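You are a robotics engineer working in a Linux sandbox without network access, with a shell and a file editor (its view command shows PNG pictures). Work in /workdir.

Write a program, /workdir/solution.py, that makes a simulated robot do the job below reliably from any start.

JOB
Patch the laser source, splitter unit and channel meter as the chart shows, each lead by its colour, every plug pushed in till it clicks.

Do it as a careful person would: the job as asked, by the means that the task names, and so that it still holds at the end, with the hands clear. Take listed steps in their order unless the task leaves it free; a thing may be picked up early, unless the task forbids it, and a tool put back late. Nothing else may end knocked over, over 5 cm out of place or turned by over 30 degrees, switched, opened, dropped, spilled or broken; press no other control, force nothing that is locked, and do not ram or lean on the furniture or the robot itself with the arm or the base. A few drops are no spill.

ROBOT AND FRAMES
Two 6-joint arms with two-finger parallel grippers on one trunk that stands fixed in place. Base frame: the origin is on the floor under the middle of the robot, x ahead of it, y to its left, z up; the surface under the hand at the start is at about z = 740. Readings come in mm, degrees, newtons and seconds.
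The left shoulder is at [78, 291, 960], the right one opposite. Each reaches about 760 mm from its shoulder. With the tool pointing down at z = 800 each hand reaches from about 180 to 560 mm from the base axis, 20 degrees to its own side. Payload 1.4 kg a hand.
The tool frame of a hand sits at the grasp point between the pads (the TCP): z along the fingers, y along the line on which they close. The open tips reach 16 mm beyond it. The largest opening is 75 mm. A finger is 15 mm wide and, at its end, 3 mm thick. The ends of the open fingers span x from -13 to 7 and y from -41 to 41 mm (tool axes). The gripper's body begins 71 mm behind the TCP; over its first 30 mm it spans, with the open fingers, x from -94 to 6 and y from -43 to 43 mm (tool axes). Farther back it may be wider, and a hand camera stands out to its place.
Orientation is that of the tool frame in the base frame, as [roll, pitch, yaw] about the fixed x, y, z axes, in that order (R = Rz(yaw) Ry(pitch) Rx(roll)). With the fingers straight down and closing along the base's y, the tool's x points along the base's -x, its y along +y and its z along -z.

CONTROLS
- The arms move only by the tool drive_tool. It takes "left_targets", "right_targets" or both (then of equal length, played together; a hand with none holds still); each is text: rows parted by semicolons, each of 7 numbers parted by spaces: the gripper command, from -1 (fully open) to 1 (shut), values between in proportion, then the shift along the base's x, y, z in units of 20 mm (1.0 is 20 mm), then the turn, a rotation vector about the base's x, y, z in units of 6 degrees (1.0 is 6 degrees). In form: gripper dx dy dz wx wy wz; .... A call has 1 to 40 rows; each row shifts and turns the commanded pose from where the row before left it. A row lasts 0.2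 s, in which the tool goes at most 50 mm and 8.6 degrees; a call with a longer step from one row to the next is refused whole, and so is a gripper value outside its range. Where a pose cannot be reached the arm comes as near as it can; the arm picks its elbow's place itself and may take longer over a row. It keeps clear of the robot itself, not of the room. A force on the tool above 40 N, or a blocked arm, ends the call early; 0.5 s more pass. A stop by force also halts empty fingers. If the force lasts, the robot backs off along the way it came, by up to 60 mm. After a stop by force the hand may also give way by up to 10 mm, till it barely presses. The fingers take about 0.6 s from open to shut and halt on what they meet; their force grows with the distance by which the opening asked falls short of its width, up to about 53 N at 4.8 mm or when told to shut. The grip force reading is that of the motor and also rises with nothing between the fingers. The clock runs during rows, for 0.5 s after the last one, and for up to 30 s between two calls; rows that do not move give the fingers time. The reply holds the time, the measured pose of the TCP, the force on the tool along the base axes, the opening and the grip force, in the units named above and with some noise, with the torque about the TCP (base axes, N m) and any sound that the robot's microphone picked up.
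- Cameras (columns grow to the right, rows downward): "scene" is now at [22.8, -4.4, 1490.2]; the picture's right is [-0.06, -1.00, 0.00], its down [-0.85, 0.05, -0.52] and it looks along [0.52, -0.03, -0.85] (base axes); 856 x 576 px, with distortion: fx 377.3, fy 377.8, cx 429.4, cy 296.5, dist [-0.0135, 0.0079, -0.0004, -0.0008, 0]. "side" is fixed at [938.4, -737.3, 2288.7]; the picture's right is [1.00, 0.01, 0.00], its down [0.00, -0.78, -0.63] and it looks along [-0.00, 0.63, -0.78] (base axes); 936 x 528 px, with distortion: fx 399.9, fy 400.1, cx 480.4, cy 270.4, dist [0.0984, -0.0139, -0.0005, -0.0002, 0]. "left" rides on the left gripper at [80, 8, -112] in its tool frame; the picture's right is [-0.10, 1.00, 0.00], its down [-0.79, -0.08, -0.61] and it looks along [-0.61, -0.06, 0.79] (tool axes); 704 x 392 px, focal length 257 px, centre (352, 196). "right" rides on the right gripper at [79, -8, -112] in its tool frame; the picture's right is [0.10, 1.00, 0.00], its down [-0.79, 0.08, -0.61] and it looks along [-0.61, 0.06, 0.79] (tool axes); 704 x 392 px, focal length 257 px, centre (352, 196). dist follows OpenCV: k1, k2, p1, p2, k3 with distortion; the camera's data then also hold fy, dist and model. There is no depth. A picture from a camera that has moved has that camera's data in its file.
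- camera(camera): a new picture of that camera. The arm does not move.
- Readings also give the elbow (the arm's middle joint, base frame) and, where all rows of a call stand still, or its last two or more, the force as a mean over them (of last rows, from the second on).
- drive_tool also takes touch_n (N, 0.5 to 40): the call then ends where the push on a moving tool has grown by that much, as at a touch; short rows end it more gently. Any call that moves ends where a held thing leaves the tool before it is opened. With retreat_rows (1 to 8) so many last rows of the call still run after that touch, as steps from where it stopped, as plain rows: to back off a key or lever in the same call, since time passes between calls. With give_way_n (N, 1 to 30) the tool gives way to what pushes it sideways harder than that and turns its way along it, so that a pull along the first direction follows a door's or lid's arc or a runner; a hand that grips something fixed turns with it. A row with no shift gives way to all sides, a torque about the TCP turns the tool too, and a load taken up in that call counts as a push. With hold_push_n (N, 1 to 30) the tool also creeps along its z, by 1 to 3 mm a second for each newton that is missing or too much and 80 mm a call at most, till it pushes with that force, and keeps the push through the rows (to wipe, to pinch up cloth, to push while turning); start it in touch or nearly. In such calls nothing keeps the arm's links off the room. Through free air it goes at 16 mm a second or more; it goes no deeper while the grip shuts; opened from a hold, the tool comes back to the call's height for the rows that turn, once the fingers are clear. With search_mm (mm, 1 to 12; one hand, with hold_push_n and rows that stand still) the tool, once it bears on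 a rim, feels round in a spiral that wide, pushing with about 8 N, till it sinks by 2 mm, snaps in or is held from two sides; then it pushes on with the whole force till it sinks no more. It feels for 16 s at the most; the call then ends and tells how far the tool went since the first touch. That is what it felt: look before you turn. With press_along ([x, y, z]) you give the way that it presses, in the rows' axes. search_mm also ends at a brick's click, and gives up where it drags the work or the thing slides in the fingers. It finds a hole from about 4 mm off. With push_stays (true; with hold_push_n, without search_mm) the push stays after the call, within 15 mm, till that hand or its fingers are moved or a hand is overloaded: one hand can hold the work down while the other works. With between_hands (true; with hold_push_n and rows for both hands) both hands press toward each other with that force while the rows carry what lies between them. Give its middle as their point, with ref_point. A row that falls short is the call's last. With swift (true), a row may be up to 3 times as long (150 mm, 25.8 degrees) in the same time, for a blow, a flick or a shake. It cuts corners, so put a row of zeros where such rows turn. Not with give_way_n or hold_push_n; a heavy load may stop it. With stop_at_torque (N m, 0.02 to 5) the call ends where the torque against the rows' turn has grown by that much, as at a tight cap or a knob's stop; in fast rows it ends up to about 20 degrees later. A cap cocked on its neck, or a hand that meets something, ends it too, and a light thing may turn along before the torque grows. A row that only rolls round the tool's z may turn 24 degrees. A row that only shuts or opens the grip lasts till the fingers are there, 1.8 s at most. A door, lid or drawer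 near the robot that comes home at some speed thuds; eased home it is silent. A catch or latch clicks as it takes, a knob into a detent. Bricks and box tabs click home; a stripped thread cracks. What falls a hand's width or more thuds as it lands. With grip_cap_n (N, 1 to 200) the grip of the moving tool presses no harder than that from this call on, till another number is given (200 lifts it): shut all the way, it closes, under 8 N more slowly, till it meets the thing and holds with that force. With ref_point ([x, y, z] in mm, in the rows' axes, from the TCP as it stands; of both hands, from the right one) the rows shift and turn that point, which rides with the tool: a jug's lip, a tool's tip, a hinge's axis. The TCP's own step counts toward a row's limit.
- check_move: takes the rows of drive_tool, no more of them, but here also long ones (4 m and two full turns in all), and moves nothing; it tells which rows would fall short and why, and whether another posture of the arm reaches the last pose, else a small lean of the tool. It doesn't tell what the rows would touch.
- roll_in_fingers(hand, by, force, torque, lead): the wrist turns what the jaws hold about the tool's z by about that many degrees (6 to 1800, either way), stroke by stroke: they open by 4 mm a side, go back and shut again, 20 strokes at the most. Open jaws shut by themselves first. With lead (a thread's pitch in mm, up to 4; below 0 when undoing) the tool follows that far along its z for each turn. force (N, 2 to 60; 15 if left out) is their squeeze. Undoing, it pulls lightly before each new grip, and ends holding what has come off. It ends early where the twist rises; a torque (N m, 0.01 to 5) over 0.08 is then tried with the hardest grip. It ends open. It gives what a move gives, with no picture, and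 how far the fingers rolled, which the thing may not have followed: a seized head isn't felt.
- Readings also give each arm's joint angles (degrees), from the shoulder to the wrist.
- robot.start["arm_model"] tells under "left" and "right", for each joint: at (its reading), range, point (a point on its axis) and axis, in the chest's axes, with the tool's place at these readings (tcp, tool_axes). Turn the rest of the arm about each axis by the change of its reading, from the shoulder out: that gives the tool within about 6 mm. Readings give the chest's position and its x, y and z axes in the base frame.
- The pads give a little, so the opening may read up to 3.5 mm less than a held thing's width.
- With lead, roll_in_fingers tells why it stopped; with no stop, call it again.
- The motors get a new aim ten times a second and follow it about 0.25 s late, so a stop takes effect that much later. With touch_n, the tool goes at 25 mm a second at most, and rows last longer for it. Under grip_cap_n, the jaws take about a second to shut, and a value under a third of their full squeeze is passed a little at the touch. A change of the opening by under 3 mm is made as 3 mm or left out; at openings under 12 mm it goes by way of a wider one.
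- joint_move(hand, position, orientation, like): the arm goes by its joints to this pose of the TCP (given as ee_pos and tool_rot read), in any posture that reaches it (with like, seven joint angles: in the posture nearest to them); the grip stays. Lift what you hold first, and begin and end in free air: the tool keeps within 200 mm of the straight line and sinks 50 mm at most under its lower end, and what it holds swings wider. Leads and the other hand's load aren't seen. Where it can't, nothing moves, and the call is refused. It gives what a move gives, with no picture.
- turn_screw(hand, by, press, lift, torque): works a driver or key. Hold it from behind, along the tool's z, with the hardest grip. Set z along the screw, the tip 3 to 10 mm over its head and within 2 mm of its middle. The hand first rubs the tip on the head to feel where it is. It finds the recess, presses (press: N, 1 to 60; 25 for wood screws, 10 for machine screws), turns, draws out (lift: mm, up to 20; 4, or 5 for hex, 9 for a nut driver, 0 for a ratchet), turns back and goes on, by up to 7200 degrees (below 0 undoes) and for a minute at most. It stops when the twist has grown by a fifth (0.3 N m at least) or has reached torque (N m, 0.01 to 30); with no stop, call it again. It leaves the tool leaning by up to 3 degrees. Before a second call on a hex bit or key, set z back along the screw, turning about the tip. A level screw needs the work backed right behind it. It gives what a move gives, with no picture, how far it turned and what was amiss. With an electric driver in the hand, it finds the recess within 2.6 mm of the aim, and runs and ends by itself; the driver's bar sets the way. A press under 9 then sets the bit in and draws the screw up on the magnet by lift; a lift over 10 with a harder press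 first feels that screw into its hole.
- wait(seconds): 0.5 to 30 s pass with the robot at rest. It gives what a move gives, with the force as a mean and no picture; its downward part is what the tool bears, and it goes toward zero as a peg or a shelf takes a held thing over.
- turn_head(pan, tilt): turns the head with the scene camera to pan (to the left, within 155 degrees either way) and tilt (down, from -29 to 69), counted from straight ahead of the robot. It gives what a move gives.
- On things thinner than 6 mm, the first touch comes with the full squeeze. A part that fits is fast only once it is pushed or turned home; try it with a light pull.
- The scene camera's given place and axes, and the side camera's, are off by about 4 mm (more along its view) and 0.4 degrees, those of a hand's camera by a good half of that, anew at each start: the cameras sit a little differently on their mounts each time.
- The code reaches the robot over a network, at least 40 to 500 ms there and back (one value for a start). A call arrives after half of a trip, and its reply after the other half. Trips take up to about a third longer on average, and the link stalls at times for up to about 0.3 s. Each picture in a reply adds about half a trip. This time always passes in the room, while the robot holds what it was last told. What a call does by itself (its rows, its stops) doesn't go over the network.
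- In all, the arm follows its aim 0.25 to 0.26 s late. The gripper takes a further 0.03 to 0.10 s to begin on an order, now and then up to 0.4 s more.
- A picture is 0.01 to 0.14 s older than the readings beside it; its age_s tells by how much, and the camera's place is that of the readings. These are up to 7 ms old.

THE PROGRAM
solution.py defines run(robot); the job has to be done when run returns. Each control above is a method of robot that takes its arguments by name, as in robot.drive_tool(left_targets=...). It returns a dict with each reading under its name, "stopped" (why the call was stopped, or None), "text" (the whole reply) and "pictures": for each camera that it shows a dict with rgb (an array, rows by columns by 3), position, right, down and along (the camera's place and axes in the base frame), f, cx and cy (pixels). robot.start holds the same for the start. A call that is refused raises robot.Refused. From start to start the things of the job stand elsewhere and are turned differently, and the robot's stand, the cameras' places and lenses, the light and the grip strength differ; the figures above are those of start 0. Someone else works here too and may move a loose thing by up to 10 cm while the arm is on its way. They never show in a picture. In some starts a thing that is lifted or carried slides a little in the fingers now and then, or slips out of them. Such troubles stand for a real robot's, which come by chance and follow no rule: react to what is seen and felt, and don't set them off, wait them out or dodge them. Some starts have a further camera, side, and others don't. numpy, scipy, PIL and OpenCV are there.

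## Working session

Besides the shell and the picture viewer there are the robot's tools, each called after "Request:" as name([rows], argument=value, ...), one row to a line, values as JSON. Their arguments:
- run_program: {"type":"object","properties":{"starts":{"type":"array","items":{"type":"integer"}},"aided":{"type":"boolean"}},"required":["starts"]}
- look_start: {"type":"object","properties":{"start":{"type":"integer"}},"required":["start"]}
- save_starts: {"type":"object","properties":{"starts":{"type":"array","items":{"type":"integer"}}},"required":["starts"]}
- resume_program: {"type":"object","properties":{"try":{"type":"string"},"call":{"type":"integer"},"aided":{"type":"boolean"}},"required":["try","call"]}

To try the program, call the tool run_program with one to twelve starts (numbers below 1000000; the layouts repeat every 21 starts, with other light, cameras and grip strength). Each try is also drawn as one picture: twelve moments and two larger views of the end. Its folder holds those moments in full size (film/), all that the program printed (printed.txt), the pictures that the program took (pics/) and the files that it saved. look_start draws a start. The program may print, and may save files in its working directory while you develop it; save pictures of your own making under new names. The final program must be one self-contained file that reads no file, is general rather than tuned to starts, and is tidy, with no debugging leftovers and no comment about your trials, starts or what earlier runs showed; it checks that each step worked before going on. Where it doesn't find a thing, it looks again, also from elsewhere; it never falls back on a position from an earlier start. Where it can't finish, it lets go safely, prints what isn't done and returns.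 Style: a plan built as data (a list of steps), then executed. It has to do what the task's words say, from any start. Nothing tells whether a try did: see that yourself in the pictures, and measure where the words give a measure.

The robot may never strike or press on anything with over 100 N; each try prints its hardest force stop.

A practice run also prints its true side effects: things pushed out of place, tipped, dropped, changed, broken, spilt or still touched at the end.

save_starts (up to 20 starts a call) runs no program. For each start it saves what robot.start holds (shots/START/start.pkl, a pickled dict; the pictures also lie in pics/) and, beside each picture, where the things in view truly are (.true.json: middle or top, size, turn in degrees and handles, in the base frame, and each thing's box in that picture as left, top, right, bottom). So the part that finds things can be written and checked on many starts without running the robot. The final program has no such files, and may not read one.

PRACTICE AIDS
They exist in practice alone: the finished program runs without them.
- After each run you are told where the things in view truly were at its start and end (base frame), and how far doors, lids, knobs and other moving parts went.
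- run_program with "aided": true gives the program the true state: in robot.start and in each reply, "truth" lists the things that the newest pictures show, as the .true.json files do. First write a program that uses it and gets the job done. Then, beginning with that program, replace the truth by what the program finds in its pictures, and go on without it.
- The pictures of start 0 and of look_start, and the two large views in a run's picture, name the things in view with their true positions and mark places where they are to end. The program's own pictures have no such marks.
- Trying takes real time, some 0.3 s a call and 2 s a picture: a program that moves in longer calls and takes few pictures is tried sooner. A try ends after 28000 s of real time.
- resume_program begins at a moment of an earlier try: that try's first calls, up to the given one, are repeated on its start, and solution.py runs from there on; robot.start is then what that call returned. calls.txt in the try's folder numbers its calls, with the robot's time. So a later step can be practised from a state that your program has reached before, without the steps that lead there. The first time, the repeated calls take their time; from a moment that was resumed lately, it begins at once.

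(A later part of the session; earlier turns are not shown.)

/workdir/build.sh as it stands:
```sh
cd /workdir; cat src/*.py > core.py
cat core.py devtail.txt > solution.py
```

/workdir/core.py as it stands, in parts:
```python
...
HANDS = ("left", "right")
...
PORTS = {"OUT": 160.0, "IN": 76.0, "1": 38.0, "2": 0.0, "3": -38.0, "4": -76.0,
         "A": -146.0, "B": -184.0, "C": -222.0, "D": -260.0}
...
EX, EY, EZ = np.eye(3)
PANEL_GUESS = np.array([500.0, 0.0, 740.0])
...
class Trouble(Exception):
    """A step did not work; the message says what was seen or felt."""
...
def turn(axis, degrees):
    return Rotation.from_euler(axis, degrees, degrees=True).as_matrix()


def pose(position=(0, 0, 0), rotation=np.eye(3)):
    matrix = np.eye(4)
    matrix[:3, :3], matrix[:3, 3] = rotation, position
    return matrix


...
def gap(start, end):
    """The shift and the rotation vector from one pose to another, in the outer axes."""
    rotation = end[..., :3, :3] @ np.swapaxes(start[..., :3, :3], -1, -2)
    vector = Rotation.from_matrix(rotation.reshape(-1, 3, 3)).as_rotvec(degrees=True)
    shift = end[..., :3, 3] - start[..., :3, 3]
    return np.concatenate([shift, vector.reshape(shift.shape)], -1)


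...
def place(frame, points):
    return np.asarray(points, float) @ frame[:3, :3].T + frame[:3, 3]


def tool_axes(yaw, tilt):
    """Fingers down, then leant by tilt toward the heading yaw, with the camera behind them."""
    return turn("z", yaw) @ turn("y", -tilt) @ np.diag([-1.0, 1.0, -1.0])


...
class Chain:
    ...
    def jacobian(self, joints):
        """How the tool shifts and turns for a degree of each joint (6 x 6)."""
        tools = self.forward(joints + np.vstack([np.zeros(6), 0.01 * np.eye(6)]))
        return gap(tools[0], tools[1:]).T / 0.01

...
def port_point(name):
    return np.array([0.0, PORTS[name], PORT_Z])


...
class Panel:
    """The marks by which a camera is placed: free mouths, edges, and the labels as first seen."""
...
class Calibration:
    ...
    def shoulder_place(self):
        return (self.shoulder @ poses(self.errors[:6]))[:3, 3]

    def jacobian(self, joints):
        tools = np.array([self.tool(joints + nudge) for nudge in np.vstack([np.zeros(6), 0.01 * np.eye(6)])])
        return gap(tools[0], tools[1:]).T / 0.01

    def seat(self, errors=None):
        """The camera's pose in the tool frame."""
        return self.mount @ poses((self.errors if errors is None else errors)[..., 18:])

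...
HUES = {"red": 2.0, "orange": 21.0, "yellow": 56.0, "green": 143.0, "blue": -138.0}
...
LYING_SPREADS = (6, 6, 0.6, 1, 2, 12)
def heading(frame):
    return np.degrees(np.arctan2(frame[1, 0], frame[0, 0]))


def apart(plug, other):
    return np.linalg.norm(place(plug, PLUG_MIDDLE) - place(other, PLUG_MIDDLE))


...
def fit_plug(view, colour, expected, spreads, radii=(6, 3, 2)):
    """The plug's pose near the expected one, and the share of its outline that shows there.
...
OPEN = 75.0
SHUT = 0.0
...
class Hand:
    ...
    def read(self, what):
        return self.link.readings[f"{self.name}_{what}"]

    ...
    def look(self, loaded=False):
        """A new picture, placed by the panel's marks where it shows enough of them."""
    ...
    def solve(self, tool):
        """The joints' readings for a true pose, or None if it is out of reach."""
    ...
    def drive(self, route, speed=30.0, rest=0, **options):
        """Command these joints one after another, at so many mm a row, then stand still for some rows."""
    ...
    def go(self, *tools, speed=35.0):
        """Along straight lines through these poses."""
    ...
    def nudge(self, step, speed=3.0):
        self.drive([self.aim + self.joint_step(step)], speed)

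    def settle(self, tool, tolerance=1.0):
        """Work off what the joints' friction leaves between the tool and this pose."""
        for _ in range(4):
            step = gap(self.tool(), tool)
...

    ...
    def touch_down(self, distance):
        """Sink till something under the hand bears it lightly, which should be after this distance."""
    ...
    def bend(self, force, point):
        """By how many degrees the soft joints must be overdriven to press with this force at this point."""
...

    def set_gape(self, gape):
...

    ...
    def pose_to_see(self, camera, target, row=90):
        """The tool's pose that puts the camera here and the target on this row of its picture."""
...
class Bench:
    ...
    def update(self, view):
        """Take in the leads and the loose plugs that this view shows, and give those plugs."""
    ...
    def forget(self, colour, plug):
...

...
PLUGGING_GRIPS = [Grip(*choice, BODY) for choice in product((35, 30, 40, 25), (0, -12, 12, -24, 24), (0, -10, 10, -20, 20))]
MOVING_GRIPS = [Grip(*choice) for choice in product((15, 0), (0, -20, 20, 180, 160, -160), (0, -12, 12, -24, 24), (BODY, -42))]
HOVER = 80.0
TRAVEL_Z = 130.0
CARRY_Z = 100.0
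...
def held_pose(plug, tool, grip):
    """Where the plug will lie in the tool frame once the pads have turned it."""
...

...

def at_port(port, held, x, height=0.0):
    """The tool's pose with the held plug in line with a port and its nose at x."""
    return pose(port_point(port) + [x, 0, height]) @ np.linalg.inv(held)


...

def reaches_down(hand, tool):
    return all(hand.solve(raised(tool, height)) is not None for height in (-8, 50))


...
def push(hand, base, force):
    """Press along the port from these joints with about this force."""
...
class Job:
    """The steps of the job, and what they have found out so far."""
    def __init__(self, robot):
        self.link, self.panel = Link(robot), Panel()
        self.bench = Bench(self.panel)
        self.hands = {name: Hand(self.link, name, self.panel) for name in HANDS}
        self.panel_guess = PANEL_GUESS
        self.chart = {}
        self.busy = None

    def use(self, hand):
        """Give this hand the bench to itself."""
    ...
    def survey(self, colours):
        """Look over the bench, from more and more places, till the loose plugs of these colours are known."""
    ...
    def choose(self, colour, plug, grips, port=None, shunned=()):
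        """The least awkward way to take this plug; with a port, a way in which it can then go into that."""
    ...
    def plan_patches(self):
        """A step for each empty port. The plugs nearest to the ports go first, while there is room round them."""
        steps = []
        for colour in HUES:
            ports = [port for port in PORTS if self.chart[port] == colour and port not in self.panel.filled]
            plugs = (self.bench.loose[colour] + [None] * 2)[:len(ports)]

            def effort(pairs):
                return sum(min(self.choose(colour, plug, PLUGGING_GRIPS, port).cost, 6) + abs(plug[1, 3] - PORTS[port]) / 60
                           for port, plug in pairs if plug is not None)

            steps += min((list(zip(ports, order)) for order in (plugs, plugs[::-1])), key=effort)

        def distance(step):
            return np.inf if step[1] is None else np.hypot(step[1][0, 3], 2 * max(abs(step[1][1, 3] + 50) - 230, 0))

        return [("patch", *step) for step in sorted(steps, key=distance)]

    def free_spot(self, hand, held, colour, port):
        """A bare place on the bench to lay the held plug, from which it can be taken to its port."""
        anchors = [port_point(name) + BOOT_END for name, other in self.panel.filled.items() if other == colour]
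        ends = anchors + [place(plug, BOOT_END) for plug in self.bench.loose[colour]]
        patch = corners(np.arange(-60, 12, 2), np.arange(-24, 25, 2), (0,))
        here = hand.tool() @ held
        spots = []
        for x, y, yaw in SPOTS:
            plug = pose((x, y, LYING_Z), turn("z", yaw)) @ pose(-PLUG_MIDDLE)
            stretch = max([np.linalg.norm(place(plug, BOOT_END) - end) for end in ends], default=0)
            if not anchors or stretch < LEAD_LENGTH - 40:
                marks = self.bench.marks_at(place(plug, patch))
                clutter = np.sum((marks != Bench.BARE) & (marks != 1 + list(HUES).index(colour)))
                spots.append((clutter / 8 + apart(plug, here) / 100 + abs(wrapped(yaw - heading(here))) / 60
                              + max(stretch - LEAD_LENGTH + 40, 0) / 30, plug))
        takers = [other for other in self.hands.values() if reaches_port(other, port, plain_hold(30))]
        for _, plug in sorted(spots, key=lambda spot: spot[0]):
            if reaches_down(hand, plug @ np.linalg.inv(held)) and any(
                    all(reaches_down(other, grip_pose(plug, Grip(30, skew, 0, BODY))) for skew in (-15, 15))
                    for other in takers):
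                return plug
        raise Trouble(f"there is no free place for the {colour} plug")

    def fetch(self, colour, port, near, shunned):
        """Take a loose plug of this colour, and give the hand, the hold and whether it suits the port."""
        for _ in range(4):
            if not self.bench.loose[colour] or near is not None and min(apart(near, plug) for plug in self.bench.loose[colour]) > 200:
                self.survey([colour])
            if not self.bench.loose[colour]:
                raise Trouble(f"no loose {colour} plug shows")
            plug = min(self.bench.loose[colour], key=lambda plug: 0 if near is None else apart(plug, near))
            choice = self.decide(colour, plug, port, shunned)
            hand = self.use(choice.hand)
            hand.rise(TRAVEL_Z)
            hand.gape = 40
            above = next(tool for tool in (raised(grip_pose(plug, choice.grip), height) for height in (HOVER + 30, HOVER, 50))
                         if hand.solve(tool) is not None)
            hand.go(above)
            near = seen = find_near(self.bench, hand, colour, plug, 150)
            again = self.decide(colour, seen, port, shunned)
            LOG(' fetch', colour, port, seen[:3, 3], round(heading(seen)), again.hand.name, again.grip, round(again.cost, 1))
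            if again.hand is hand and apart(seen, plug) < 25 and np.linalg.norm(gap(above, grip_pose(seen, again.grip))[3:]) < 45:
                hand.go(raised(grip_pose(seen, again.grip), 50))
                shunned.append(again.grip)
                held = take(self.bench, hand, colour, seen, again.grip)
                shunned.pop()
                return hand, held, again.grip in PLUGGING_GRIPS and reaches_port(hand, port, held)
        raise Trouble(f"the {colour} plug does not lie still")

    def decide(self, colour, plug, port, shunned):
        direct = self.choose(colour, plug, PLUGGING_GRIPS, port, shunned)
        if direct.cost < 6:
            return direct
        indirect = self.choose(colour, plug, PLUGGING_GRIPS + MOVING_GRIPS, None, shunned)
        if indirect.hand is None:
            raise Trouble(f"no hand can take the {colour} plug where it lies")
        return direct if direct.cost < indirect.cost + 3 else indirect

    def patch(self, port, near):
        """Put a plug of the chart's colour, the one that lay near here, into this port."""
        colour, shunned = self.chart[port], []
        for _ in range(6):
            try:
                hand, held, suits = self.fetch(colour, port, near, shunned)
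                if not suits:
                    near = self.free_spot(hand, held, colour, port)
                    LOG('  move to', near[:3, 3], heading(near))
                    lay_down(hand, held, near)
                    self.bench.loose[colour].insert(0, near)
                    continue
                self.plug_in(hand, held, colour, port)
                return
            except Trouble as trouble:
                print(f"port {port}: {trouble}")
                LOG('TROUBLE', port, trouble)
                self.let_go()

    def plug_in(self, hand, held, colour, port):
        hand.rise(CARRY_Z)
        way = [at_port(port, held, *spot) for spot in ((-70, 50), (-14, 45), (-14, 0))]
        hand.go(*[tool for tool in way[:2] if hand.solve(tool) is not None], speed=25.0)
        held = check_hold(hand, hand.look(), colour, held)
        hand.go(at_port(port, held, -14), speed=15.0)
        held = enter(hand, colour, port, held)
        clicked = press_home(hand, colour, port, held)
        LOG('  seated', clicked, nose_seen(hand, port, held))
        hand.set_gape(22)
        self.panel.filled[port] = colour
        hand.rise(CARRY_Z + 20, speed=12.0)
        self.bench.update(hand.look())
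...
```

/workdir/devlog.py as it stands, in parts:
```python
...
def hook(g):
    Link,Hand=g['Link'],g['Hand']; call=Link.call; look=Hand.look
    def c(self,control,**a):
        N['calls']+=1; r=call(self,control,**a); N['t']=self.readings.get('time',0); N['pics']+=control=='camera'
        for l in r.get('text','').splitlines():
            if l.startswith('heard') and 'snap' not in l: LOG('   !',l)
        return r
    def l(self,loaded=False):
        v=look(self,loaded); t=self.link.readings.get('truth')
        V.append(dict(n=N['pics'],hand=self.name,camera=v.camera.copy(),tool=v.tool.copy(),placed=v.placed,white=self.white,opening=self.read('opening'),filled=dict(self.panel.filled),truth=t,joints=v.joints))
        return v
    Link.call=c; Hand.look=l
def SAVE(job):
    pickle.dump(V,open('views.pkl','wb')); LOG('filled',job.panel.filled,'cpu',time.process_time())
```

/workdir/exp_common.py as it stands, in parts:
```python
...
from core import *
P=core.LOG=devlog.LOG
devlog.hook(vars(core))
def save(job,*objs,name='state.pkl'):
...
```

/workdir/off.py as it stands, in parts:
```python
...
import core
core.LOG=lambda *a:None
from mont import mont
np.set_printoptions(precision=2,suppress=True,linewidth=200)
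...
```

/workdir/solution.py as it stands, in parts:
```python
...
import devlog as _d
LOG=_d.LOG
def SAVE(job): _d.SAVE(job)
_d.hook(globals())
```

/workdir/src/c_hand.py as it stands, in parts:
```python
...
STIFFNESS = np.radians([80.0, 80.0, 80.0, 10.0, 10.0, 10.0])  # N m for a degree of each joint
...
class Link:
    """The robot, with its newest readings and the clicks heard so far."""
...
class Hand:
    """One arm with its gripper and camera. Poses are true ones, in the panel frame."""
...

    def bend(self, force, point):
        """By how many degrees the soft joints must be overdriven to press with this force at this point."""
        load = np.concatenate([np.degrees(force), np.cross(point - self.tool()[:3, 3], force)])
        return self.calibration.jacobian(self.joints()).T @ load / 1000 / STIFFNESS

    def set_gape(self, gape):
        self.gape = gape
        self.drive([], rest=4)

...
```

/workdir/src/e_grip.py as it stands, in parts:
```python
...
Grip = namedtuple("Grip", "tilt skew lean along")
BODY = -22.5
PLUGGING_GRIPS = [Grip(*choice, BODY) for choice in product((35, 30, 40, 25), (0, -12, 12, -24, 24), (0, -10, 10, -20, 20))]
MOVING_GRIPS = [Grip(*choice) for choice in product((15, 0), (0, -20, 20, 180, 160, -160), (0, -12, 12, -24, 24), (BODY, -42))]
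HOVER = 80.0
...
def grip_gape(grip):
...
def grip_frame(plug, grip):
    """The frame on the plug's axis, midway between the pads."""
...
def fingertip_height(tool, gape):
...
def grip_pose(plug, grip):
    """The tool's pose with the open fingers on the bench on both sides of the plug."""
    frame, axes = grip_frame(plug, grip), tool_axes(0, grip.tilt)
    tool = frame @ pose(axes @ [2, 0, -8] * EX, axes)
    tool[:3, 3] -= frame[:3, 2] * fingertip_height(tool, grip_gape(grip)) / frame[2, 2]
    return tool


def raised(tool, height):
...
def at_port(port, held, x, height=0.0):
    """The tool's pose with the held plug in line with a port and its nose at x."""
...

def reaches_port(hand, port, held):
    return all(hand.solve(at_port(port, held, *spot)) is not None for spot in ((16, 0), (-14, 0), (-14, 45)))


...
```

```bash
cd /workdir && cat > src/f_work.py <<'E'


# ---------------------------------------------------------------- taking, laying down and plugging in

RIM_X = -1.6
SEATED_X = 8.75
HELD_SPREADS = (0.2, 0.5, 3, 1, 8, 1)
IN_PORT_SPREADS = (6, 0.7, 0.7, 1, 1.5, 1.5)
LOOSE_GAPE = 22.0


def find_near(bench, hand, colour, plug, reach):
    """Look, and give the plug's pose if it lies within reach of where it was."""
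    view = hand.look()
    found = sorted(bench.update(view)[colour], key=lambda other: apart(other, plug))
    if found and apart(found[0], plug) < reach:
        return found[0]
    fitted, share = fit_plug(view, colour, plug, LYING_SPREADS)
    LOG('  find_near', [round(apart(f, plug)) for f in found], share, apart(fitted, plug))
    if share > 0.5 and apart(fitted, plug) < reach:
        return fitted
    if not found or apart(found[0], plug) > 30:
        bench.forget(colour, plug)
    raise Trouble(f"the {colour} plug is not where it was")


def straddle(bench, hand, colour, plug, grip):
    """Set the open fingers on the bench on both sides of the plug; give the plug's pose and the tool's."""
    hand.gape = grip_gape(grip)
    hand.go(raised(grip_pose(plug, grip), 25))
    plug = find_near(bench, hand, colour, plug, 20)
    for _ in range(4):
        hand.settle(raised(grip_pose(plug, grip), 11), 1.2)
        hand.touch_down(11)
        view = hand.look()
        drop = pose(-fingertip_height(view.tool, hand.gape) * EZ)
        view.camera, view.tool, hand.trim = drop @ view.camera, drop @ view.tool, drop @ hand.trim
        plug, share = fit_plug(view, colour, plug, LYING_SPREADS)
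        miss = grip_frame(plug, grip)[:3, :3].T @ gap(grip_pose(plug, grip), view.tool)[:3]
        LOG('  touch', drop[2, 3], 'share', share, 'miss', miss, view.placed, TRUTH(colour, plug))
        if share < 0.4 or drop[2, 3] < -8:
            raise Trouble(f"the fingers did not come down beside the {colour} plug")
        if -3 < miss[0] < 2 and abs(miss[1]) < 4.5:
            return plug, view.tool
        hand.nudge([0, 0, 15, 0, 0, 0], speed=8.0)
    raise Trouble(f"the fingers do not settle beside the {colour} plug")


def shut_on(hand, colour, least, most):
    hand.set_gape(SHUT)
    width = hand.read("opening")
    LOG('  opening', width)
    if not least < width < most:
        hand.set_gape(LOOSE_GAPE)
        raise Trouble(f"the grip on the {colour} plug is {width:.1f} mm wide")


class Hold:
    """A plug in the fingers: its pose in the tool frame, and how it first showed there."""

    def __init__(self, hand, colour, held):
        self.hand, self.colour, self.pose = hand, colour, held
        self.first_sight = None

    def check(self):
        """Look at the plug, and follow it if it has slid a little since the first look."""
        view = self.hand.look()
        plug, share = fit_plug(view, self.colour, view.tool @ self.pose, HELD_SPREADS, (10, 6, 3, 2))
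        sight = gap(np.eye(4), np.linalg.inv(view.tool @ self.pose) @ plug)
        LOG('  hold', round(share, 2), sight[[1, 2, 4]], self.hand.read("opening"), TRUTH(self.colour, view.tool @ self.pose))
        self.first_sight = np.clip(sight, -1, 1) if self.first_sight is None else self.first_sight
        rise, pitch = (sight - self.first_sight)[[2, 4]]
        if self.hand.read("opening") < 2 or share < 0.3 or abs(rise) > 5 or abs(pitch) > 14:
            raise Trouble(f"the {self.colour} plug has slipped in the fingers")
        if abs(rise) > 1.3:
            self.pose = self.pose @ pose(rise * EZ, turn("y", pitch if abs(pitch) > 5 else 0))

    def slide(self, distance):
        """Move the pose along the camera's line of sight, which a picture tells only roughly."""
        sight = self.pose[:3, 3] - self.hand.calibration.seat()[:3, 3]
        self.pose = pose(sight / (sight @ self.pose[:3, 0]) * distance) @ self.pose

    def nose(self, port):
        """Where the nose stands from the port's mouth, by the readings."""
        return (self.hand.tool() @ self.pose)[:3, 3] - port_point(port)

    def nose_seen(self, port):
        """The same by a picture, which holds under load too."""
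        view = self.hand.look(loaded=True)
        if not view.placed:
            raise Trouble(f"the marks round port {port} do not show")
        return (view.tool @ self.pose)[:3, 3] - port_point(port)


def lay_down(hold, plug):
    hand, tool = hold.hand, plug @ np.linalg.inv(hold.pose)
    hand.go(raised(tool, 55), speed=25.0)
    hand.go(raised(tool, 10), speed=20.0)
    hand.touch_down(10)
    hand.nudge([0, 0, 3, 0, 0, 0])
    hand.set_gape(LOOSE_GAPE)


def approach(hold, port, offset):
    """Creep up to the port till the nose is just within its mouth, or on its rim."""
    hand = hold.hand
    for x in (-8, -5, -3, -1.5, 0):
        step = gap(hand.tool(), pose(offset) @ at_port(port, hold.pose, x))
        hand.nudge(step * [1, 0.5, 0.5, 0.5, 0.5, 0.5])
        if x in (-5, -3):
            hand.look()


def enter(hold, port):
    """Bring the nose into the port's mouth: there it yields to a growing push, which on the rim it does not."""
    hand, lead, heights = hold.hand, np.zeros(3), [0, 1.7, -1.7, 3.4, -3.4]
    for attempt in range(7):
        hand.settle(at_port(port, hold.pose, -12), 1.5)
        hold.check()
        aim = heights[0] * EZ
        approach(hold, port, aim + lead)
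        base, noses = hand.aim, []
        for force in (3.0, 8.5):
            hand.drive([base + hand.bend(force * EX, port_point(port))], speed=6.0)
            noses.append(hold.nose_seen(port))
        first, second = noses
        LOG('  enter', aim[2], first, second, TRUTH(hold.colour, pose(port_point(port))))
        hand.drive([base], speed=10.0)
        in_line = np.abs(second - first)[1:].max() < 1.5 and np.abs(second[1:]).max() < 5
        if in_line and second[0] > max(first[0] + 0.6, -1):
            return
        hand.nudge([-14, 0, 0, 0, 0, 0], speed=5.0)
        if hold.nose(port)[0] > second[0] - 3:
            LOG('  stuck', hold.nose(port))
            return
        miss = (first - aim) * [0, 1, 1]
        if in_line and abs(second[0] - RIM_X) > 1:
            hold.slide(np.clip(RIM_X - second[0], -4, 4))
        elif np.abs(miss).max() < 1 and attempt:
            heights = heights[1:] + heights[:1]
        lead = np.clip(lead - 0.6 * miss, -2, 2)
    raise Trouble(f"the {hold.colour} plug does not find the mouth of port {port}")


def press_home(hold, port, forces):
    """Push in ever firmer strokes till the latch clicks, then once more; tell whether it clicked."""
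    hand, clicks = hold.hand, hold.hand.link.clicks
    base = hand.solve(at_port(port, hold.pose, SEATED_X + 1))
    if base is None:
        return False

    def stroke(force):
        try:
            hand.drive([base + hand.bend(force * EX, port_point(port)), base], speed=18.0)
        except Trouble as trouble:
            LOG('   ', str(trouble)[:150])
        LOG('  stroke', force, hold.nose(port), hand.link.clicks - clicks, TRUTH(hold.colour, pose(port_point(port))))

    for force in forces:
        stroke(force)
        if hand.link.clicks > clicks:
            stroke(force)
            return True
        if hand.read("opening") < 2 or hold.nose(port)[0] > SEATED_X + 6:
            break
    return False


def depth_in_port(view, colour, port):
    """How deep a plug of this colour sits in the port, or None if none shows there."""
    fits = [fit_plug(view, colour, pose(port_point(port) + x * EX), IN_PORT_SPREADS, (4, 3, 2)) for x in (SEATED_X, 3)]
    plug, share = max(fits, key=lambda fit: fit[1])
    LOG('  depth', port, round(share, 2), plug[:3, 3] - port_point(port), view.placed, TRUTH(colour, pose(port_point(port))))
    return plug[0, 3] if share > 0.4 else None


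def take_in_port(hand, colour, port, depth, tilt):
    """Grip a plug that sits in a port."""
    axes = tool_axes(0, tilt)
    held = np.linalg.inv(pose(BODY * EX - axes @ PAD, axes))
    hand.gape = LOOSE_GAPE
    hand.go(at_port(port, held, depth - 10, 50))
    hand.go(at_port(port, held, depth - 3, 18), speed=15.0)
    for x, height in ((depth - 2, 0), (depth, 0)):
        hand.look()
        hand.settle(at_port(port, held, x, height), 1.2)
    plug = np.linalg.inv(hand.look().tool) @ pose(port_point(port) + depth * EX)
    LOG('  regrip', gap(held, plug))
    shut_on(hand, colour, 8.5, 11.8)
    held[[0, 2], 3] = plug[[0, 2], 3]
    return Hold(hand, colour, held)
E
python3 - <<'E'
import re
s=open('/workdir/src/e_grip.py').read()
s=s.replace("BODY = -22.5\n","BODY = -22.5\nPAD = np.array([-2.0, 0.0, 8.0])\n").replace("pose(axes @ [2, 0, -8] * EX, axes)","pose(-axes @ PAD * EX, axes)")
s=s.replace('''def reaches_port(hand, port, held):
    return all(hand.solve(at_port(port, held, *spot)) is not None for spot in ((16, 0), (-14, 0), (-14, 45)))
''','''def reaches_port(hand, port, held):
    return all(hand.solve(at_port(port, held, *spot)) is not None for spot in ((16, 0), (-14, 0), (-14, 45)))
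''')
open('/workdir/src/e_grip.py','w').write(s)
E
grep -n "reach\|stretch" runs/019_start0/dev.txt | cut -c1-260; cat t_reach.py | head -50
```

```text
30:[ 147 p 43   178] TROUBLE A the left arm stopped: left hand out of reach, approached as far as the arm can: row 7 (row 7: the arm would meet the robot's body; short by 5.0 mm and 0.0 degrees)
229:[1111 p272  1198]    the right arm stopped: right hand out of reach, approached as far as the arm can: row 2 (row 2: the arm is stretched; short by 1.0 mm and 0.0 degrees)
from off import *
class Fake:
    def __init__(s,n): s.start=pickle.load(open(f'shots/{n}/start.pkl','rb'))
def G(t): r=np.radians(t); return pose((-20.3-8*np.sin(r)-2*np.cos(r),0,16*np.cos(r)+6*np.sin(r)-4.9),tool_axes(0,t))
for n in range(21):
    link=Link(Fake(n)); H=[Hand(link,h,Panel()) for h in HANDS]
    if n==0:
        print(H[0].chain.low,H[0].chain.high)
        for h in H:
          for x in (430,470,510,550):
            print(h.name,x,[y for y in range(-400,451,50) if h.solve(pose(np.array([x,y,781.5])-PANEL_GUESS)@G(35)) is not None])
    out=[]
    for c,p in sorted(truth_plugs(n,PANEL_GUESS),key=lambda e:-e[1][1,3]):
        s=''
        for h in H:
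            k=sum(h.solve(p@G(t)) is not None and h.solve(moved(p@G(t),[0,0,60,0,0,0])) is not None for t in (25,30,35,40))
            s+=h.name[0].upper()+str(k) if k else ''
        out.append(f'{c[0]}{p[0,3]+500:.0f},{p[1,3]:.0f},{heading(p):.0f}:{s or "NONE"}')
    print(n,' '.join(out))
```

```bash
cd /workdir && python3 - <<'E'
s=open('/workdir/src/c_hand.py').read()
old=s[s.index("    def bend(self"):s.index("    def set_gape")]
new='''    def bent(self, joints, force, point):
        """These joints, overdriven by as much as they give when the hand presses with this force at this point."""
        load = np.concatenate([np.degrees(force), np.cross(point - self.calibration.tool(joints)[:3, 3], force)])
        return joints + self.calibration.jacobian(joints).T @ load / 1000 / STIFFNESS

'''
open('/workdir/src/c_hand.py','w').write(s.replace(old,new))
s=open('/workdir/src/f_work.py').read()
s=s.replace("base + hand.bend(force * EX, port_point(port))","hand.bent(base, force * EX, port_point(port))")
open('/workdir/src/f_work.py','w').write(s)
E
sh build.sh; cat > t_bent.py <<'E'
from off import *
class Fake:
    def __init__(s,n): s.start=pickle.load(open(f'shots/{n}/start.pkl','rb'))
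link=Link(Fake(0)); H=[Hand(link,h,Panel()) for h in HANDS]
print(H[0].chain.low,H[0].chain.high)
h=H[0]
for x in (460,540):
  for y in (400,250,100,0,-100):
    for tilt in (30,50):
        axes=tool_axes(0,tilt); held=np.linalg.inv(pose(BODY*EX-axes@PAD,axes))
        p=np.array([x,y,781.5])-PANEL_GUESS
        q=h.solve(pose(p)@np.linalg.inv(held))
        if q is None: print(x,y,tilt,None); continue
        print(x,y,tilt,q.round(),(h.bent(q,30*EX,p)-q).round())
for n in range(21):
    T=json.load(open(f'shots/{n}/pics/000_scene.true.json'))['things']
    print(n,[ (t['name'],t['centre']) for t in T if 'test' not in t['name']][:3],end='; ')
E
python3 t_bent.py
```

```text
[-148.  -88.    2.  -88.    2. -118.] [173. 118. 175.  88. 178. 118.]
460 400 30 [-17.  25. 125.   1.  82. -15.] [  2.  -4.  -9. -39.  -8.  -0.]
460 400 50 [-20.  23. 145. -36.  75. -13.] [  2.  -4.  -8. -31.  -6.  -0.]
460 250 30 [  9.  23. 128.  -1.  94.   8.] [ -1.  -4.  -9. -40.   4.  -0.]
460 250 50 [ 10.  22. 148. -40.  98.   7.] [ -1.  -4.  -9. -32.   3.  -0.]
460 100 30 [ 31.  32. 113.   9. 105.  28.] [ -4.  -3.  -7. -35.  14.  -0.]
460 100 50 [ 36.  29. 132. -25. 117.  25.] [ -4.  -3.  -7. -27.  11.  -0.]
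460 0 30 [ 43.  43.  92.  22. 110.  38.] [ -6.  -3.  -6. -30.  18.  -0.]
460 0 50 [ 48.  39. 112.  -9. 125.  35.] [ -6.  -3.  -6. -23.  14.  -0.]
460 -100 30 [ 51.  60.  60.  40. 113.  47.] [ -9.  -2.  -4. -26.  21.  -0.]
460 -100 50 [ 56.  52.  84.  10. 129.  43.] [ -9.  -2.  -4. -20.  17.  -0.]
540 400 30 [-14.  38. 103.  10.  83. -12.] [  2.  -4.  -8. -39.  -6.  -0.]
540 400 50 [-16.  33. 126. -28.  78. -10.] [  2.  -4.  -8. -32.  -4.  -0.]
540 250 30 [  7.  36. 106.   8.  94.   6.] [ -1.  -4.  -8. -40.   3.  -0.]
540 250 50 [  8.  32. 128. -30.  96.   5.] [ -1.  -4.  -9. -33.   2.  -0.]
540 100 30 [ 26.  44.  91.  18. 103.  23.] [ -4.  -3.  -7. -37.  12.  -0.]
540 100 50 [ 30.  38. 114. -18. 112.  20.] [ -4.  -3.  -7. -29.   9.  -0.]
540 0 30 [ 36.  56.  68.  31. 107.  33.] [ -6.  -3.  -6. -33.  16.  -0.]
540 0 50 [ 41.  48.  95.  -4. 120.  29.] [ -6.  -3.  -6. -26.  12.  -0.]
540 -100 30 None
540 -100 50 [ 49.  62.  64.  15. 125.  36.] [ -9.  -3.  -4. -23.  15.  -0.]
0 []; 1 []; 2 [('splice deck', [360.0, -690.0, 746.0])]; 3 []; 4 []; 5 []; 6 []; 7 [('splice deck', [360.0, -690.0, 746.0])]; 8 [('splice deck', [360.0, -690.0, 746.0])]; 9 []; 10 [('splice deck', [310.0, -690.0, 746.0])]; 11 []; 12 []; 13 []; 14 []; 15 [('splice deck', [360.0, -690.0, 746.0])]; 16 [('splice deck', [360.0, -640.0, 746.0])]; 17 []; 18 []; 19 []; 20 [('splice deck', [360.0, -690.0, 746.0])]; 
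```

```bash
cd /workdir && python3 - <<'E'
s=open('/workdir/src/e_grip.py').read()
old=s[s.index("def reaches_port"):s.index("def reaches_down")]
new='''def reaches_port(hand, port, held):
    """Whether the hand can bring the held plug to the port, with some bend left in the elbow to push."""
    joints = [hand.solve(at_port(port, held, *spot)) for spot in ((16, 0), (-14, 0), (-14, 45))]
    return all(angles is not None and angles[2] > 30 for angles in joints)


'''
open('/workdir/src/e_grip.py','w').write(s.replace(old,new))

s=open('/workdir/src/g_job.py').read()
head=s[:s.index("    def fetch(self")]
head=head.replace("        self.busy = None\n","        self.busy = self.hold = None\n        self.home = set()\n")
head=head.replace('''    def free_spot(self, hand, held, colour, port):
        """A bare place on the bench to lay the held plug, from which it can be taken to its port."""
''','''    def free_spot(self, port):
        """A bare place on the bench to lay the held plug, from which it can be taken to its port."""
        hand, held, colour = self.hold.hand, self.hold.pose, self.hold.colour
''')
head=head.replace('''SPOTS = ''','''STROKES = (12, 17, 22, 27, 32)
FIRM_STROKES = (24, 31, 38)
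ROUNDS = 4
SPOTS = ''')
tail='''    def decide(self, colour, plug, port, shunned):
        """A grip that suits the port if there is a fair one, else one to move the plug to a better place."""
        direct = self.choose(colour, plug, PLUGGING_GRIPS, port, shunned)
        if direct.cost < 4.5:
            return direct
        indirect = self.choose(colour, plug, PLUGGING_GRIPS + MOVING_GRIPS, None, shunned)
        if indirect.hand is None:
            raise Trouble(f"no hand can take the {colour} plug where it lies")
        return direct if direct.cost < indirect.cost + 2 else indirect

    def hover(self, colour, port, near, shunned):
        """Bring a hand over the loose plug of this colour that lies nearest; give its pose and the way to take it."""
        for _ in range(4):
            self.survey([colour])
            if not self.bench.loose[colour]:
                raise Trouble(f"no loose {colour} plug shows")
            plug = min(self.bench.loose[colour], key=lambda plug: apart(plug, near))
            choice = self.decide(colour, plug, port, shunned)
            hand = self.use(choice.hand)
            hand.rise(TRAVEL_Z)
            hand.gape = 40
            above = next(tool for tool in (raised(grip_pose(plug, choice.grip), height) for height in (110, 80, 50))
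                         if hand.solve(tool) is not None)
            hand.go(above)
            near = find_near(self.bench, hand, colour, plug, 150)
            choice = self.decide(colour, near, port, shunned)
            LOG(' fetch', colour, port, near[:3, 3], round(heading(near)), choice.hand.name, choice.grip, round(choice.cost, 1), TRUTH(colour, near))
            if choice.hand is hand and apart(near, plug) < 25 and np.linalg.norm(gap(above, grip_pose(near, choice.grip))[3:]) < 45:
                return near, choice.grip
        raise Trouble(f"the {colour} plug does not lie still")

    def pick_up(self, colour, plug, grip):
        hand = self.busy
        hand.go(raised(grip_pose(plug, grip), 50))
        plug, tool = straddle(self.bench, hand, colour, plug, grip)
        shut_on(hand, colour, *((8.5, 11.8) if grip.along == BODY else (2.5, 7.5)))
        self.bench.forget(colour, plug)
        self.hold = Hold(hand, colour, held_pose(plug, tool, grip))
        hand.rise(50, speed=12.0)
        if grip.along == BODY:
            self.hold.check()

    def put_down(self, port):
        spot = self.free_spot(port)
        LOG('  move to', spot[:3, 3], heading(spot))
        lay_down(self.hold, spot)
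        self.bench.loose[self.hold.colour].insert(0, spot)
        self.hold = None
        self.busy.rise(70, speed=15.0)
        return spot

    def plug_in(self, port):
        hand, hold = self.busy, self.hold
        hand.rise(CARRY_Z)
        way = [at_port(port, hold.pose, *spot) for spot in ((-70, 50), (-14, 45))]
        hand.go(*[tool for tool in way if hand.solve(tool) is not None], speed=25.0)
        hand.go(at_port(port, hold.pose, -14), speed=15.0)
        enter(hold, port)
        self.panel.filled[port] = hold.colour
        self.push_home(port, STROKES)

    def push_home(self, port, forces):
        hold, self.hold = self.hold, None
        if press_home(hold, port, forces):
            self.home.add(port)
        LOG('  pressed', port, port in self.home, (hold.hand.look(loaded=True).tool @ hold.pose)[:3, 3] - port_point(port))
        self.let_go()

    def let_go(self):
        self.hold = None
        self.busy.set_gape(LOOSE_GAPE)
        self.busy.rise(CARRY_Z + 20, speed=12.0)

    def recover(self, port, trouble):
        """Free the hand after a step that did not work, laying down what it holds; give that place."""
        print(f"port {port}: {trouble}")
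        LOG('TROUBLE', port, trouble)
        hand = self.busy
        if self.hold and hand.read("opening") > 2:
            try:
                if self.hold.nose(port)[0] > -20:
                    hand.nudge([-25, 0, 0, 0, 0, 0], speed=8.0)
                hand.rise(CARRY_Z)
                return self.put_down(port)
            except Trouble as second:
                print(f"port {port}: {second}")
                LOG('TROUBLE2', port, second)
        self.let_go()
        return None

    def patch(self, port, near):
        """Put a plug of the chart's colour, the one that lay near here, into this port."""
        colour, shunned = self.chart[port], []
        for _ in range(5):
            if port in self.panel.filled:
                return
            try:
                near, grip = self.hover(colour, port, near, shunned)
                shunned.append(grip)
                self.pick_up(colour, near, grip)
                shunned.pop()
                if grip in PLUGGING_GRIPS and reaches_port(self.busy, port, self.hold.pose):
                    self.plug_in(port)
                else:
                    near = self.put_down(port)
            except Trouble as trouble:
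                spot = self.recover(port, trouble)
                near = near if spot is None else spot

    def measure(self, hand, ports):
        """Look at these ports from above, and give the depth of the plug in each (None where there is none)."""
        middle = np.mean([port_point(port) for port in ports], axis=0)
        for back, height in ((95, 125), (110, 115), (125, 130)):
            tool = hand.pose_to_see(middle + [-back, 0, height], middle - 20 * EX, 130)
            if hand.solve(tool) is not None:
                self.use(hand).rise(TRAVEL_Z - 20)
                hand.gape = OPEN
                hand.go(tool)
                view = hand.look()
                self.bench.update(view)
                return {port: depth_in_port(view, self.chart[port], port) for port in ports}
        raise Trouble(f"the {hand.name} hand cannot look at the ports")

    def press(self, port):
        """Take a plug that is in its port but has not clicked by a flatter grip, which can push harder."""
        if port in self.home or port not in self.panel.filled:
            return
        ways = [(hand, tilt) for tilt in (50, 42, 35) for hand in self.hands_for(port)
                if reaches_port(hand, port, port_hold(tilt))]
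        for hand, tilt in ways[:2]:
            try:
                depth = self.measure(hand, [port])[port]
                if depth is None:
                    del self.panel.filled[port]
                    return
                self.hold = take_in_port(hand, self.chart[port], port, depth, tilt)
                self.push_home(port, FIRM_STROKES)
            except Trouble as trouble:
                self.hold = None
                self.recover(port, trouble)
            if port in self.home:
                return

    def hands_for(self, port):
        """Both hands, the one nearer to this port first."""
        return sorted(self.hands.values(), key=lambda hand: abs(hand.calibration.shoulder_place()[1] - PORTS[port]))

    def inspect(self):
        """See that each plug sits in its port as it is thought to."""
        for ports in (("OUT", "IN"), ("1", "2", "3", "4"), ("A", "B", "C", "D")):
            for port, depth in self.measure(self.hands_for(ports[1])[0], ports).items():
                pass

    def park(self):
        self.busy.rise(TRAVEL_Z)
        self.busy.gape = OPEN
        self.busy.park()

    def execute(self, plan):
        for name, *arguments in plan:
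            getattr(self, name)(*arguments)


def run(robot):
    job = Job(robot)
    try:
        job.execute([("calibrate", "left"), ("read_chart",), ("calibrate", "right")])
        for _ in range(2):
            job.survey(HUES)
            plan = job.plan_patches()
            LOG([(step[1], step[2][:2, 3].round().tolist()) for step in plan if len(step) > 2])
            job.execute(plan + [("inspect",)])
            if len(job.home) == len(PORTS):
                break
        job.park()
    finally:
        SAVE(job)
'''
head=head.replace('''            plugs = (self.bench.loose[colour] + [None] * 2)[:len(ports)]

            def effort(pairs):
                return sum(min(self.choose(colour, plug, PLUGGING_GRIPS, port).cost, 6) + abs(plug[1, 3] - PORTS[port]) / 60
                           for port, plug in pairs if plug is not None)
''','''            plugs = (self.bench.loose[colour] + [pose(-150 * EX)] * 2)[:len(ports)]

            def effort(pairs):
                return sum(min(self.choose(colour, plug, PLUGGING_GRIPS, port).cost, 6) + abs(plug[1, 3] - PORTS[port]) / 60
                           for port, plug in pairs)
''')
head=head.replace('''            return np.inf if step[1] is None else np.hypot(step[1][0, 3], 2 * max(abs(step[1][1, 3] + 50) - 230, 0))

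        return [("patch", *step) for step in sorted(steps, key=distance)]''','''            return np.hypot(step[1][0, 3], 2 * max(abs(step[1][1, 3] + 50) - 230, 0))

        plan = [("press", port) for port in self.panel.filled if port not in self.home]
        for port, plug in sorted(steps, key=distance):
            plan += [("patch", port, plug), ("press", port)]
        return plan''')
open('/workdir/src/g_job.py','w').write(head+tail)

s=open('/workdir/src/f_work.py').read()
s=s.replace('''    axes = tool_axes(0, tilt)
    held = np.linalg.inv(pose(BODY * EX - axes @ PAD, axes))
''','''    held = port_hold(tilt)
''')
open('/workdir/src/f_work.py','w').write(s)
s=open('/workdir/src/e_grip.py').read()
s=s.replace('''def at_port(port''','''def port_hold(tilt):
    """The plug in the tool frame after a grip off the bench, with the pads' middle on its axis."""
    axes = tool_axes(0, tilt)
    return np.linalg.inv(pose(BODY * EX - axes @ PAD, axes))


def at_port(port''').replace("HOVER = 80.0\n","")
open('/workdir/src/e_grip.py','w').write(s)
E
cat >> devlog.py <<'E'
G={}
def TRUTH(colour,p):
    j=G.get('job')
    if j is None: return ''
    t=j.link.readings.get('truth',[]); t=t.get('things',[]) if isinstance(t,dict) else t
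    c=(p@[-26.5,0,0,1])[:3]+j.panel_guess
    t=[x for x in t if x['name']==colour+' test plug']
    if not t: return ''
    x=min(t,key=lambda x:np.linalg.norm(x['centre']-c))
    return 'T(%d %d %d y%d t%d z%d-%d)'%(*x['centre'],(x['yaw']+270)%360-180,x['tilt'],*x['foot_top_z'])
E
python3 - <<'E'
s=open('/workdir/devlog.py').read()
s=s.replace("    Link.call=c; Hand.look=l\n","    Link.call=c; Hand.look=l\n    if 'Job' in g:\n        init=g['Job'].__init__\n        def i(self,r): init(self,r); G['job']=self\n        g['Job'].__init__=i\n")
s=s.replace("LOG('filled',job.panel.filled,'cpu'","LOG('home',len(job.home),'missing',[p for p in job.chart if p not in job.home],'cpu'")
open('/workdir/devlog.py','w').write(s)
s=open('/workdir/devtail.txt').read()
open('/workdir/devtail.txt','w').write(s.replace("LOG=_d.LOG\n","LOG=_d.LOG; TRUTH=_d.TRUTH\n"))
s=open('/workdir/exp_common.py').read()
open('/workdir/exp_common.py','w').write(s.replace("P=core.LOG=devlog.LOG\n","P=core.LOG=devlog.LOG; core.TRUTH=devlog.TRUTH\n"))
s=open('/workdir/off.py').read()
open('/workdir/off.py','w').write(s.replace("core.LOG=lambda *a:None\n","core.LOG=core.TRUTH=lambda *a:None\n"))
E
sh build.sh; python3 -m pyflakes core.py 2>&1 | grep -v "LOG\|TRUTH\|SAVE"; python3 -c "import solution"
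```

```text
python3.13: No module named pyflakes
```

Request:
run_program(starts=[0,1], aided=true)

```text
start 0: the program ran to its end; ended at 1360 s after 1008 calls; force stops 0; side effects: none; picture: runs/028_start0/film.png
truly, at the start (base frame, mm): red test lead middle [316.0, -101.0, 742.0]; red test plug middle [286.0, 126.0, 745.0], turned 7.0 degrees; red test plug middle [345.0, -327.0, 745.0], turned -173.0 degrees; yellow test lead middle [359.0, 3.0, 742.0]; yellow test plug middle [360.0, 231.0, 745.0], turned -1.0 degrees; yellow test plug middle [350.0, -225.0, 745.0], turned 179.0 degrees; blue test lead middle [351.0, 94.0, 743.0]; blue test plug middle [324.0, 320.0, 745.0], turned 7.0 degrees; blue test plug middle [381.0, -130.0, 745.0], turned -180.0 degrees; green test lead middle [462.0, 110.0, 742.0]; green test plug middle [499.0, 335.0, 745.0], turned -9.0 degrees; green test plug middle [425.0, -115.0, 745.0], turned 176.0 degrees; orange test lead middle [435.0, 103.0, 743.0]; orange test plug middle [386.0, 327.0, 745.0], turned 12.0 degrees; orange test plug middle [482.0, -121.0, 745.0], turned -170.0 degrees
truly, at the end (base frame, mm): red test lead middle [385.0, -77.0, 762.0]; red test plug middle [488.0, -109.0, 782.0], turned -90.0 degrees; red test plug middle [488.0, -1.0, 782.0], turned -90.0 degrees; yellow test lead middle [396.0, 137.0, 759.0]; yellow test plug middle [488.0, 235.0, 782.0], turned -90.0 degrees; yellow test plug middle [488.0, 151.0, 782.0], turned -90.0 degrees; blue test lead middle [337.0, 69.0, 760.0]; blue test plug middle [329.0, 177.0, 748.0], turned 100.0 degrees; blue test plug middle [383.0, -130.0, 745.0], turned -166.0 degrees; green test lead middle [429.0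, -68.0, 756.0]; green test plug middle [488.0, -185.0, 781.0], turned -90.0 degrees; green test plug middle [426.0, -114.0, 745.0], turned 161.0 degrees; orange test lead middle [420.0, -12.0, 749.0]; orange test plug middle [488.0, -71.0, 782.0], turned -90.0 degrees; orange test plug middle [468.0, -111.0, 746.0], turned 92.0 degrees; splice deck middle [360.0, -690.0, 746.0], turned -93.0 degrees
port A: the orange plug is not where it was
port A: the fingers did not come down beside the orange plug
port A: the orange plug is not where it was
port D: the fingers did not come down beside the green plug
port D: the fingers did not come down beside the green plug
port D: the fingers did not come down beside the green plug
port C: the blue plug does not find the mouth of port C
port C: the blue plug is not where it was
port C: the blue plug is not where it was
port C: the blue plug is not where it was
port C: the blue plug is not where it was
port IN: the yellow plug is not where it was
port 3: no hand can take the green plug where it lies
port 3: no hand can take the green plug where it lies
port 3: no hand can take the green plug where it lies
port 3: no hand can take the green plug where it lies
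port 3: no hand can take the green plug where it lies
port 2: the orange plug is not where it was
port 2: the orange plug is not where it was
port 2: the orange plug is not where it was
port 2: the orange plug is not where it was
port 2: the orange plug is not where it was
port 1: the blue plug does not find the mouth of port 1
port 1: the blue plug is not where it was
port 1: the blue plug is not where it was
port 1: the blue plug is not where it was
port 1: the blue plug is not where it was
port 2: no hand can take the orange plug where it lies
port 2: no hand can take the orange plug where it lies
port 2: no hand can take the orange plug where it lies
port 2: no hand can take the orange plug where it lies
port 2: no hand can take the orange plug where it lies
port 3: the green plug is not where it was
port 3: the green plug is not where it was
port 3: the green plug is not where it was
port 3: the green plug is not where it was
port 3: the green plug is not where it was
port C: the blue plug is not where it was
port C: the blue plug is not where it was
port C: the blue plug is not where it was
port C: the blue plug is not where it was
port C: the blue plug is not where it was
port 1: the blue plug is not where it was
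port 1: the blue plug is not where it was
port 1: the blue plug is not where it was
port 1: the blue plug is not where it was
port 1: the blue plug is not where it was

start 1: the program crashed; ended at 850 s after 658 calls; force stops 0; side effects: none; picture: runs/028_start1/film.png
truly, at the start (base frame, mm): red test lead middle [318.0, -38.0, 742.0]; red test plug middle [313.0, 190.0, 745.0], turned 1.0 degrees; red test plug middle [324.0, -267.0, 745.0], turned -179.0 degrees; yellow test lead middle [362.0, 82.0, 743.0]; yellow test plug middle [356.0, 309.0, 745.0], turned 0.0 degrees; yellow test plug middle [359.0, -146.0, 745.0], turned 180.0 degrees; blue test lead middle [350.0, 101.0, 742.0]; blue test plug middle [321.0, 328.0, 745.0], turned 9.0 degrees; blue test plug middle [392.0, -123.0, 745.0], turned -171.0 degrees; green test lead middle [462.0, -28.0, 742.0]; green test plug middle [494.0, 192.0, 745.0], turned -1.0 degrees; green test plug middle [426.0, -249.0, 745.0], turned 174.0 degrees; orange test lead middle [461.0, 85.0, 743.0]; orange test plug middle [431.0, 311.0, 745.0], turned 7.0 degrees; orange test plug middle [491.0, -141.0, 745.0], turned -176.0 degrees
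truly, at the end (base frame, mm): red test lead middle [372.0, -48.0, 760.0]; red test plug middle [488.0, -1.0, 782.0], turned -90.0 degrees; red test plug middle [488.0, -109.0, 782.0], turned -90.0 degrees; yellow test lead middle [404.0, 135.0, 759.0]; yellow test plug middle [488.0, 235.0, 782.0], turned -90.0 degrees; yellow test plug middle [488.0, 151.0, 782.0], turned -90.0 degrees; blue test lead middle [375.0, 18.0, 750.0]; blue test plug middle [331.0, 240.0, 745.0], turned 4.0 degrees; blue test plug middle [488.0, -147.0, 782.0], turned -90.0 degrees; green test lead middle [419.0, -67.0, 757.0]; green test plug middle [488.0, 37.0, 782.0], turned -90.0 degrees; green test plug middle [488.0, -185.0, 782.0], turned -90.0 degrees; orange test lead middle [418.0, 46.0, 757.0]; orange test plug middle [488.0, 75.0, 782.0], turned -90.0 degrees; orange test plug middle [488.0, -71.0, 782.0], turned -90.0 degrees; splice deck middle [360.0, -690.0, 746.0], turned -93.0 degrees
port 3: no hand can take the green plug where it lies
port 3: no hand can take the green plug where it lies
port 3: the green plug does not find the mouth of port 3
port 3: the green plug is not where it was
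port 2: the orange plug is not where it was
port 1: the blue plug is not where it was
port 1: the blue plug is not where it was
port 1: no hand can take the blue plug where it lies
Traceback (most recent call last):
  File "solution.py", line 1519, in patch
    near, grip = self.hover(colour, port, near, shunned)
                 ~~~~~~~~~~^^^^^^^^^^^^^^^^^^^^^^^^^^^^^
  File "solution.py", line 1439, in hover
    choice = self.decide(colour, plug, port, shunned)
  File "solution.py", line 1429, in decide
    raise Trouble(f"no hand can take the {colour} plug where it lies")
<run_path>.Trouble: no hand can take the blue plug where it lies

During handling of the above exception, another exception occurred:

Traceback (most recent call last):
  File "solution.py", line 1593, in run
    job.execute(plan + [("inspect",)])
    ~~~~~~~~~~~^^^^^^^^^^^^^^^^^^^^^^^
  File "solution.py", line 1582, in execute
    getattr(self, name)(*arguments)
    ~~~~~~~~~~~~~~~~~~~^^^^^^^^^^^^
  File "solution.py", line 1528, in patch
    spot = self.recover(port, trouble)
  File "solution.py", line 1509, in recover
    self.let_go()
    ~~~~~~~~~~~^^
  File "solution.py", line 1493, in let_go
    self.busy.rise(CARRY_Z + 20, speed=12.0)
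    ~~~~~~~~~~~~~~^^^^^^^^^^^^^^^^^^^^^^^^^^
  File "solution.py", line 825, in rise
    self.drive(self.straight(self.aim, self.chain.inverse(tool, self.aim)[0], speed), speed)
    ~~~~~~~~~~^^^^^^^^^^^^^^^^^^^^^^^^^^^^^^^^^^^^^^^^^^^^^^^^^^^^^^^^^^^^^^^^^^^^^^^^^^^^^^
  File "solution.py", line 798, in drive
    raise Trouble(f"the {self.name} arm stopped: {reply['stopped'] or short[0]}")
<run_path>.Trouble: the left arm stopped: left hand out of reach, approached as far as the arm can: row 1 (row 1: the arm can't take that pose from this posture; short by 11.0 mm and 0.0 degrees)
```

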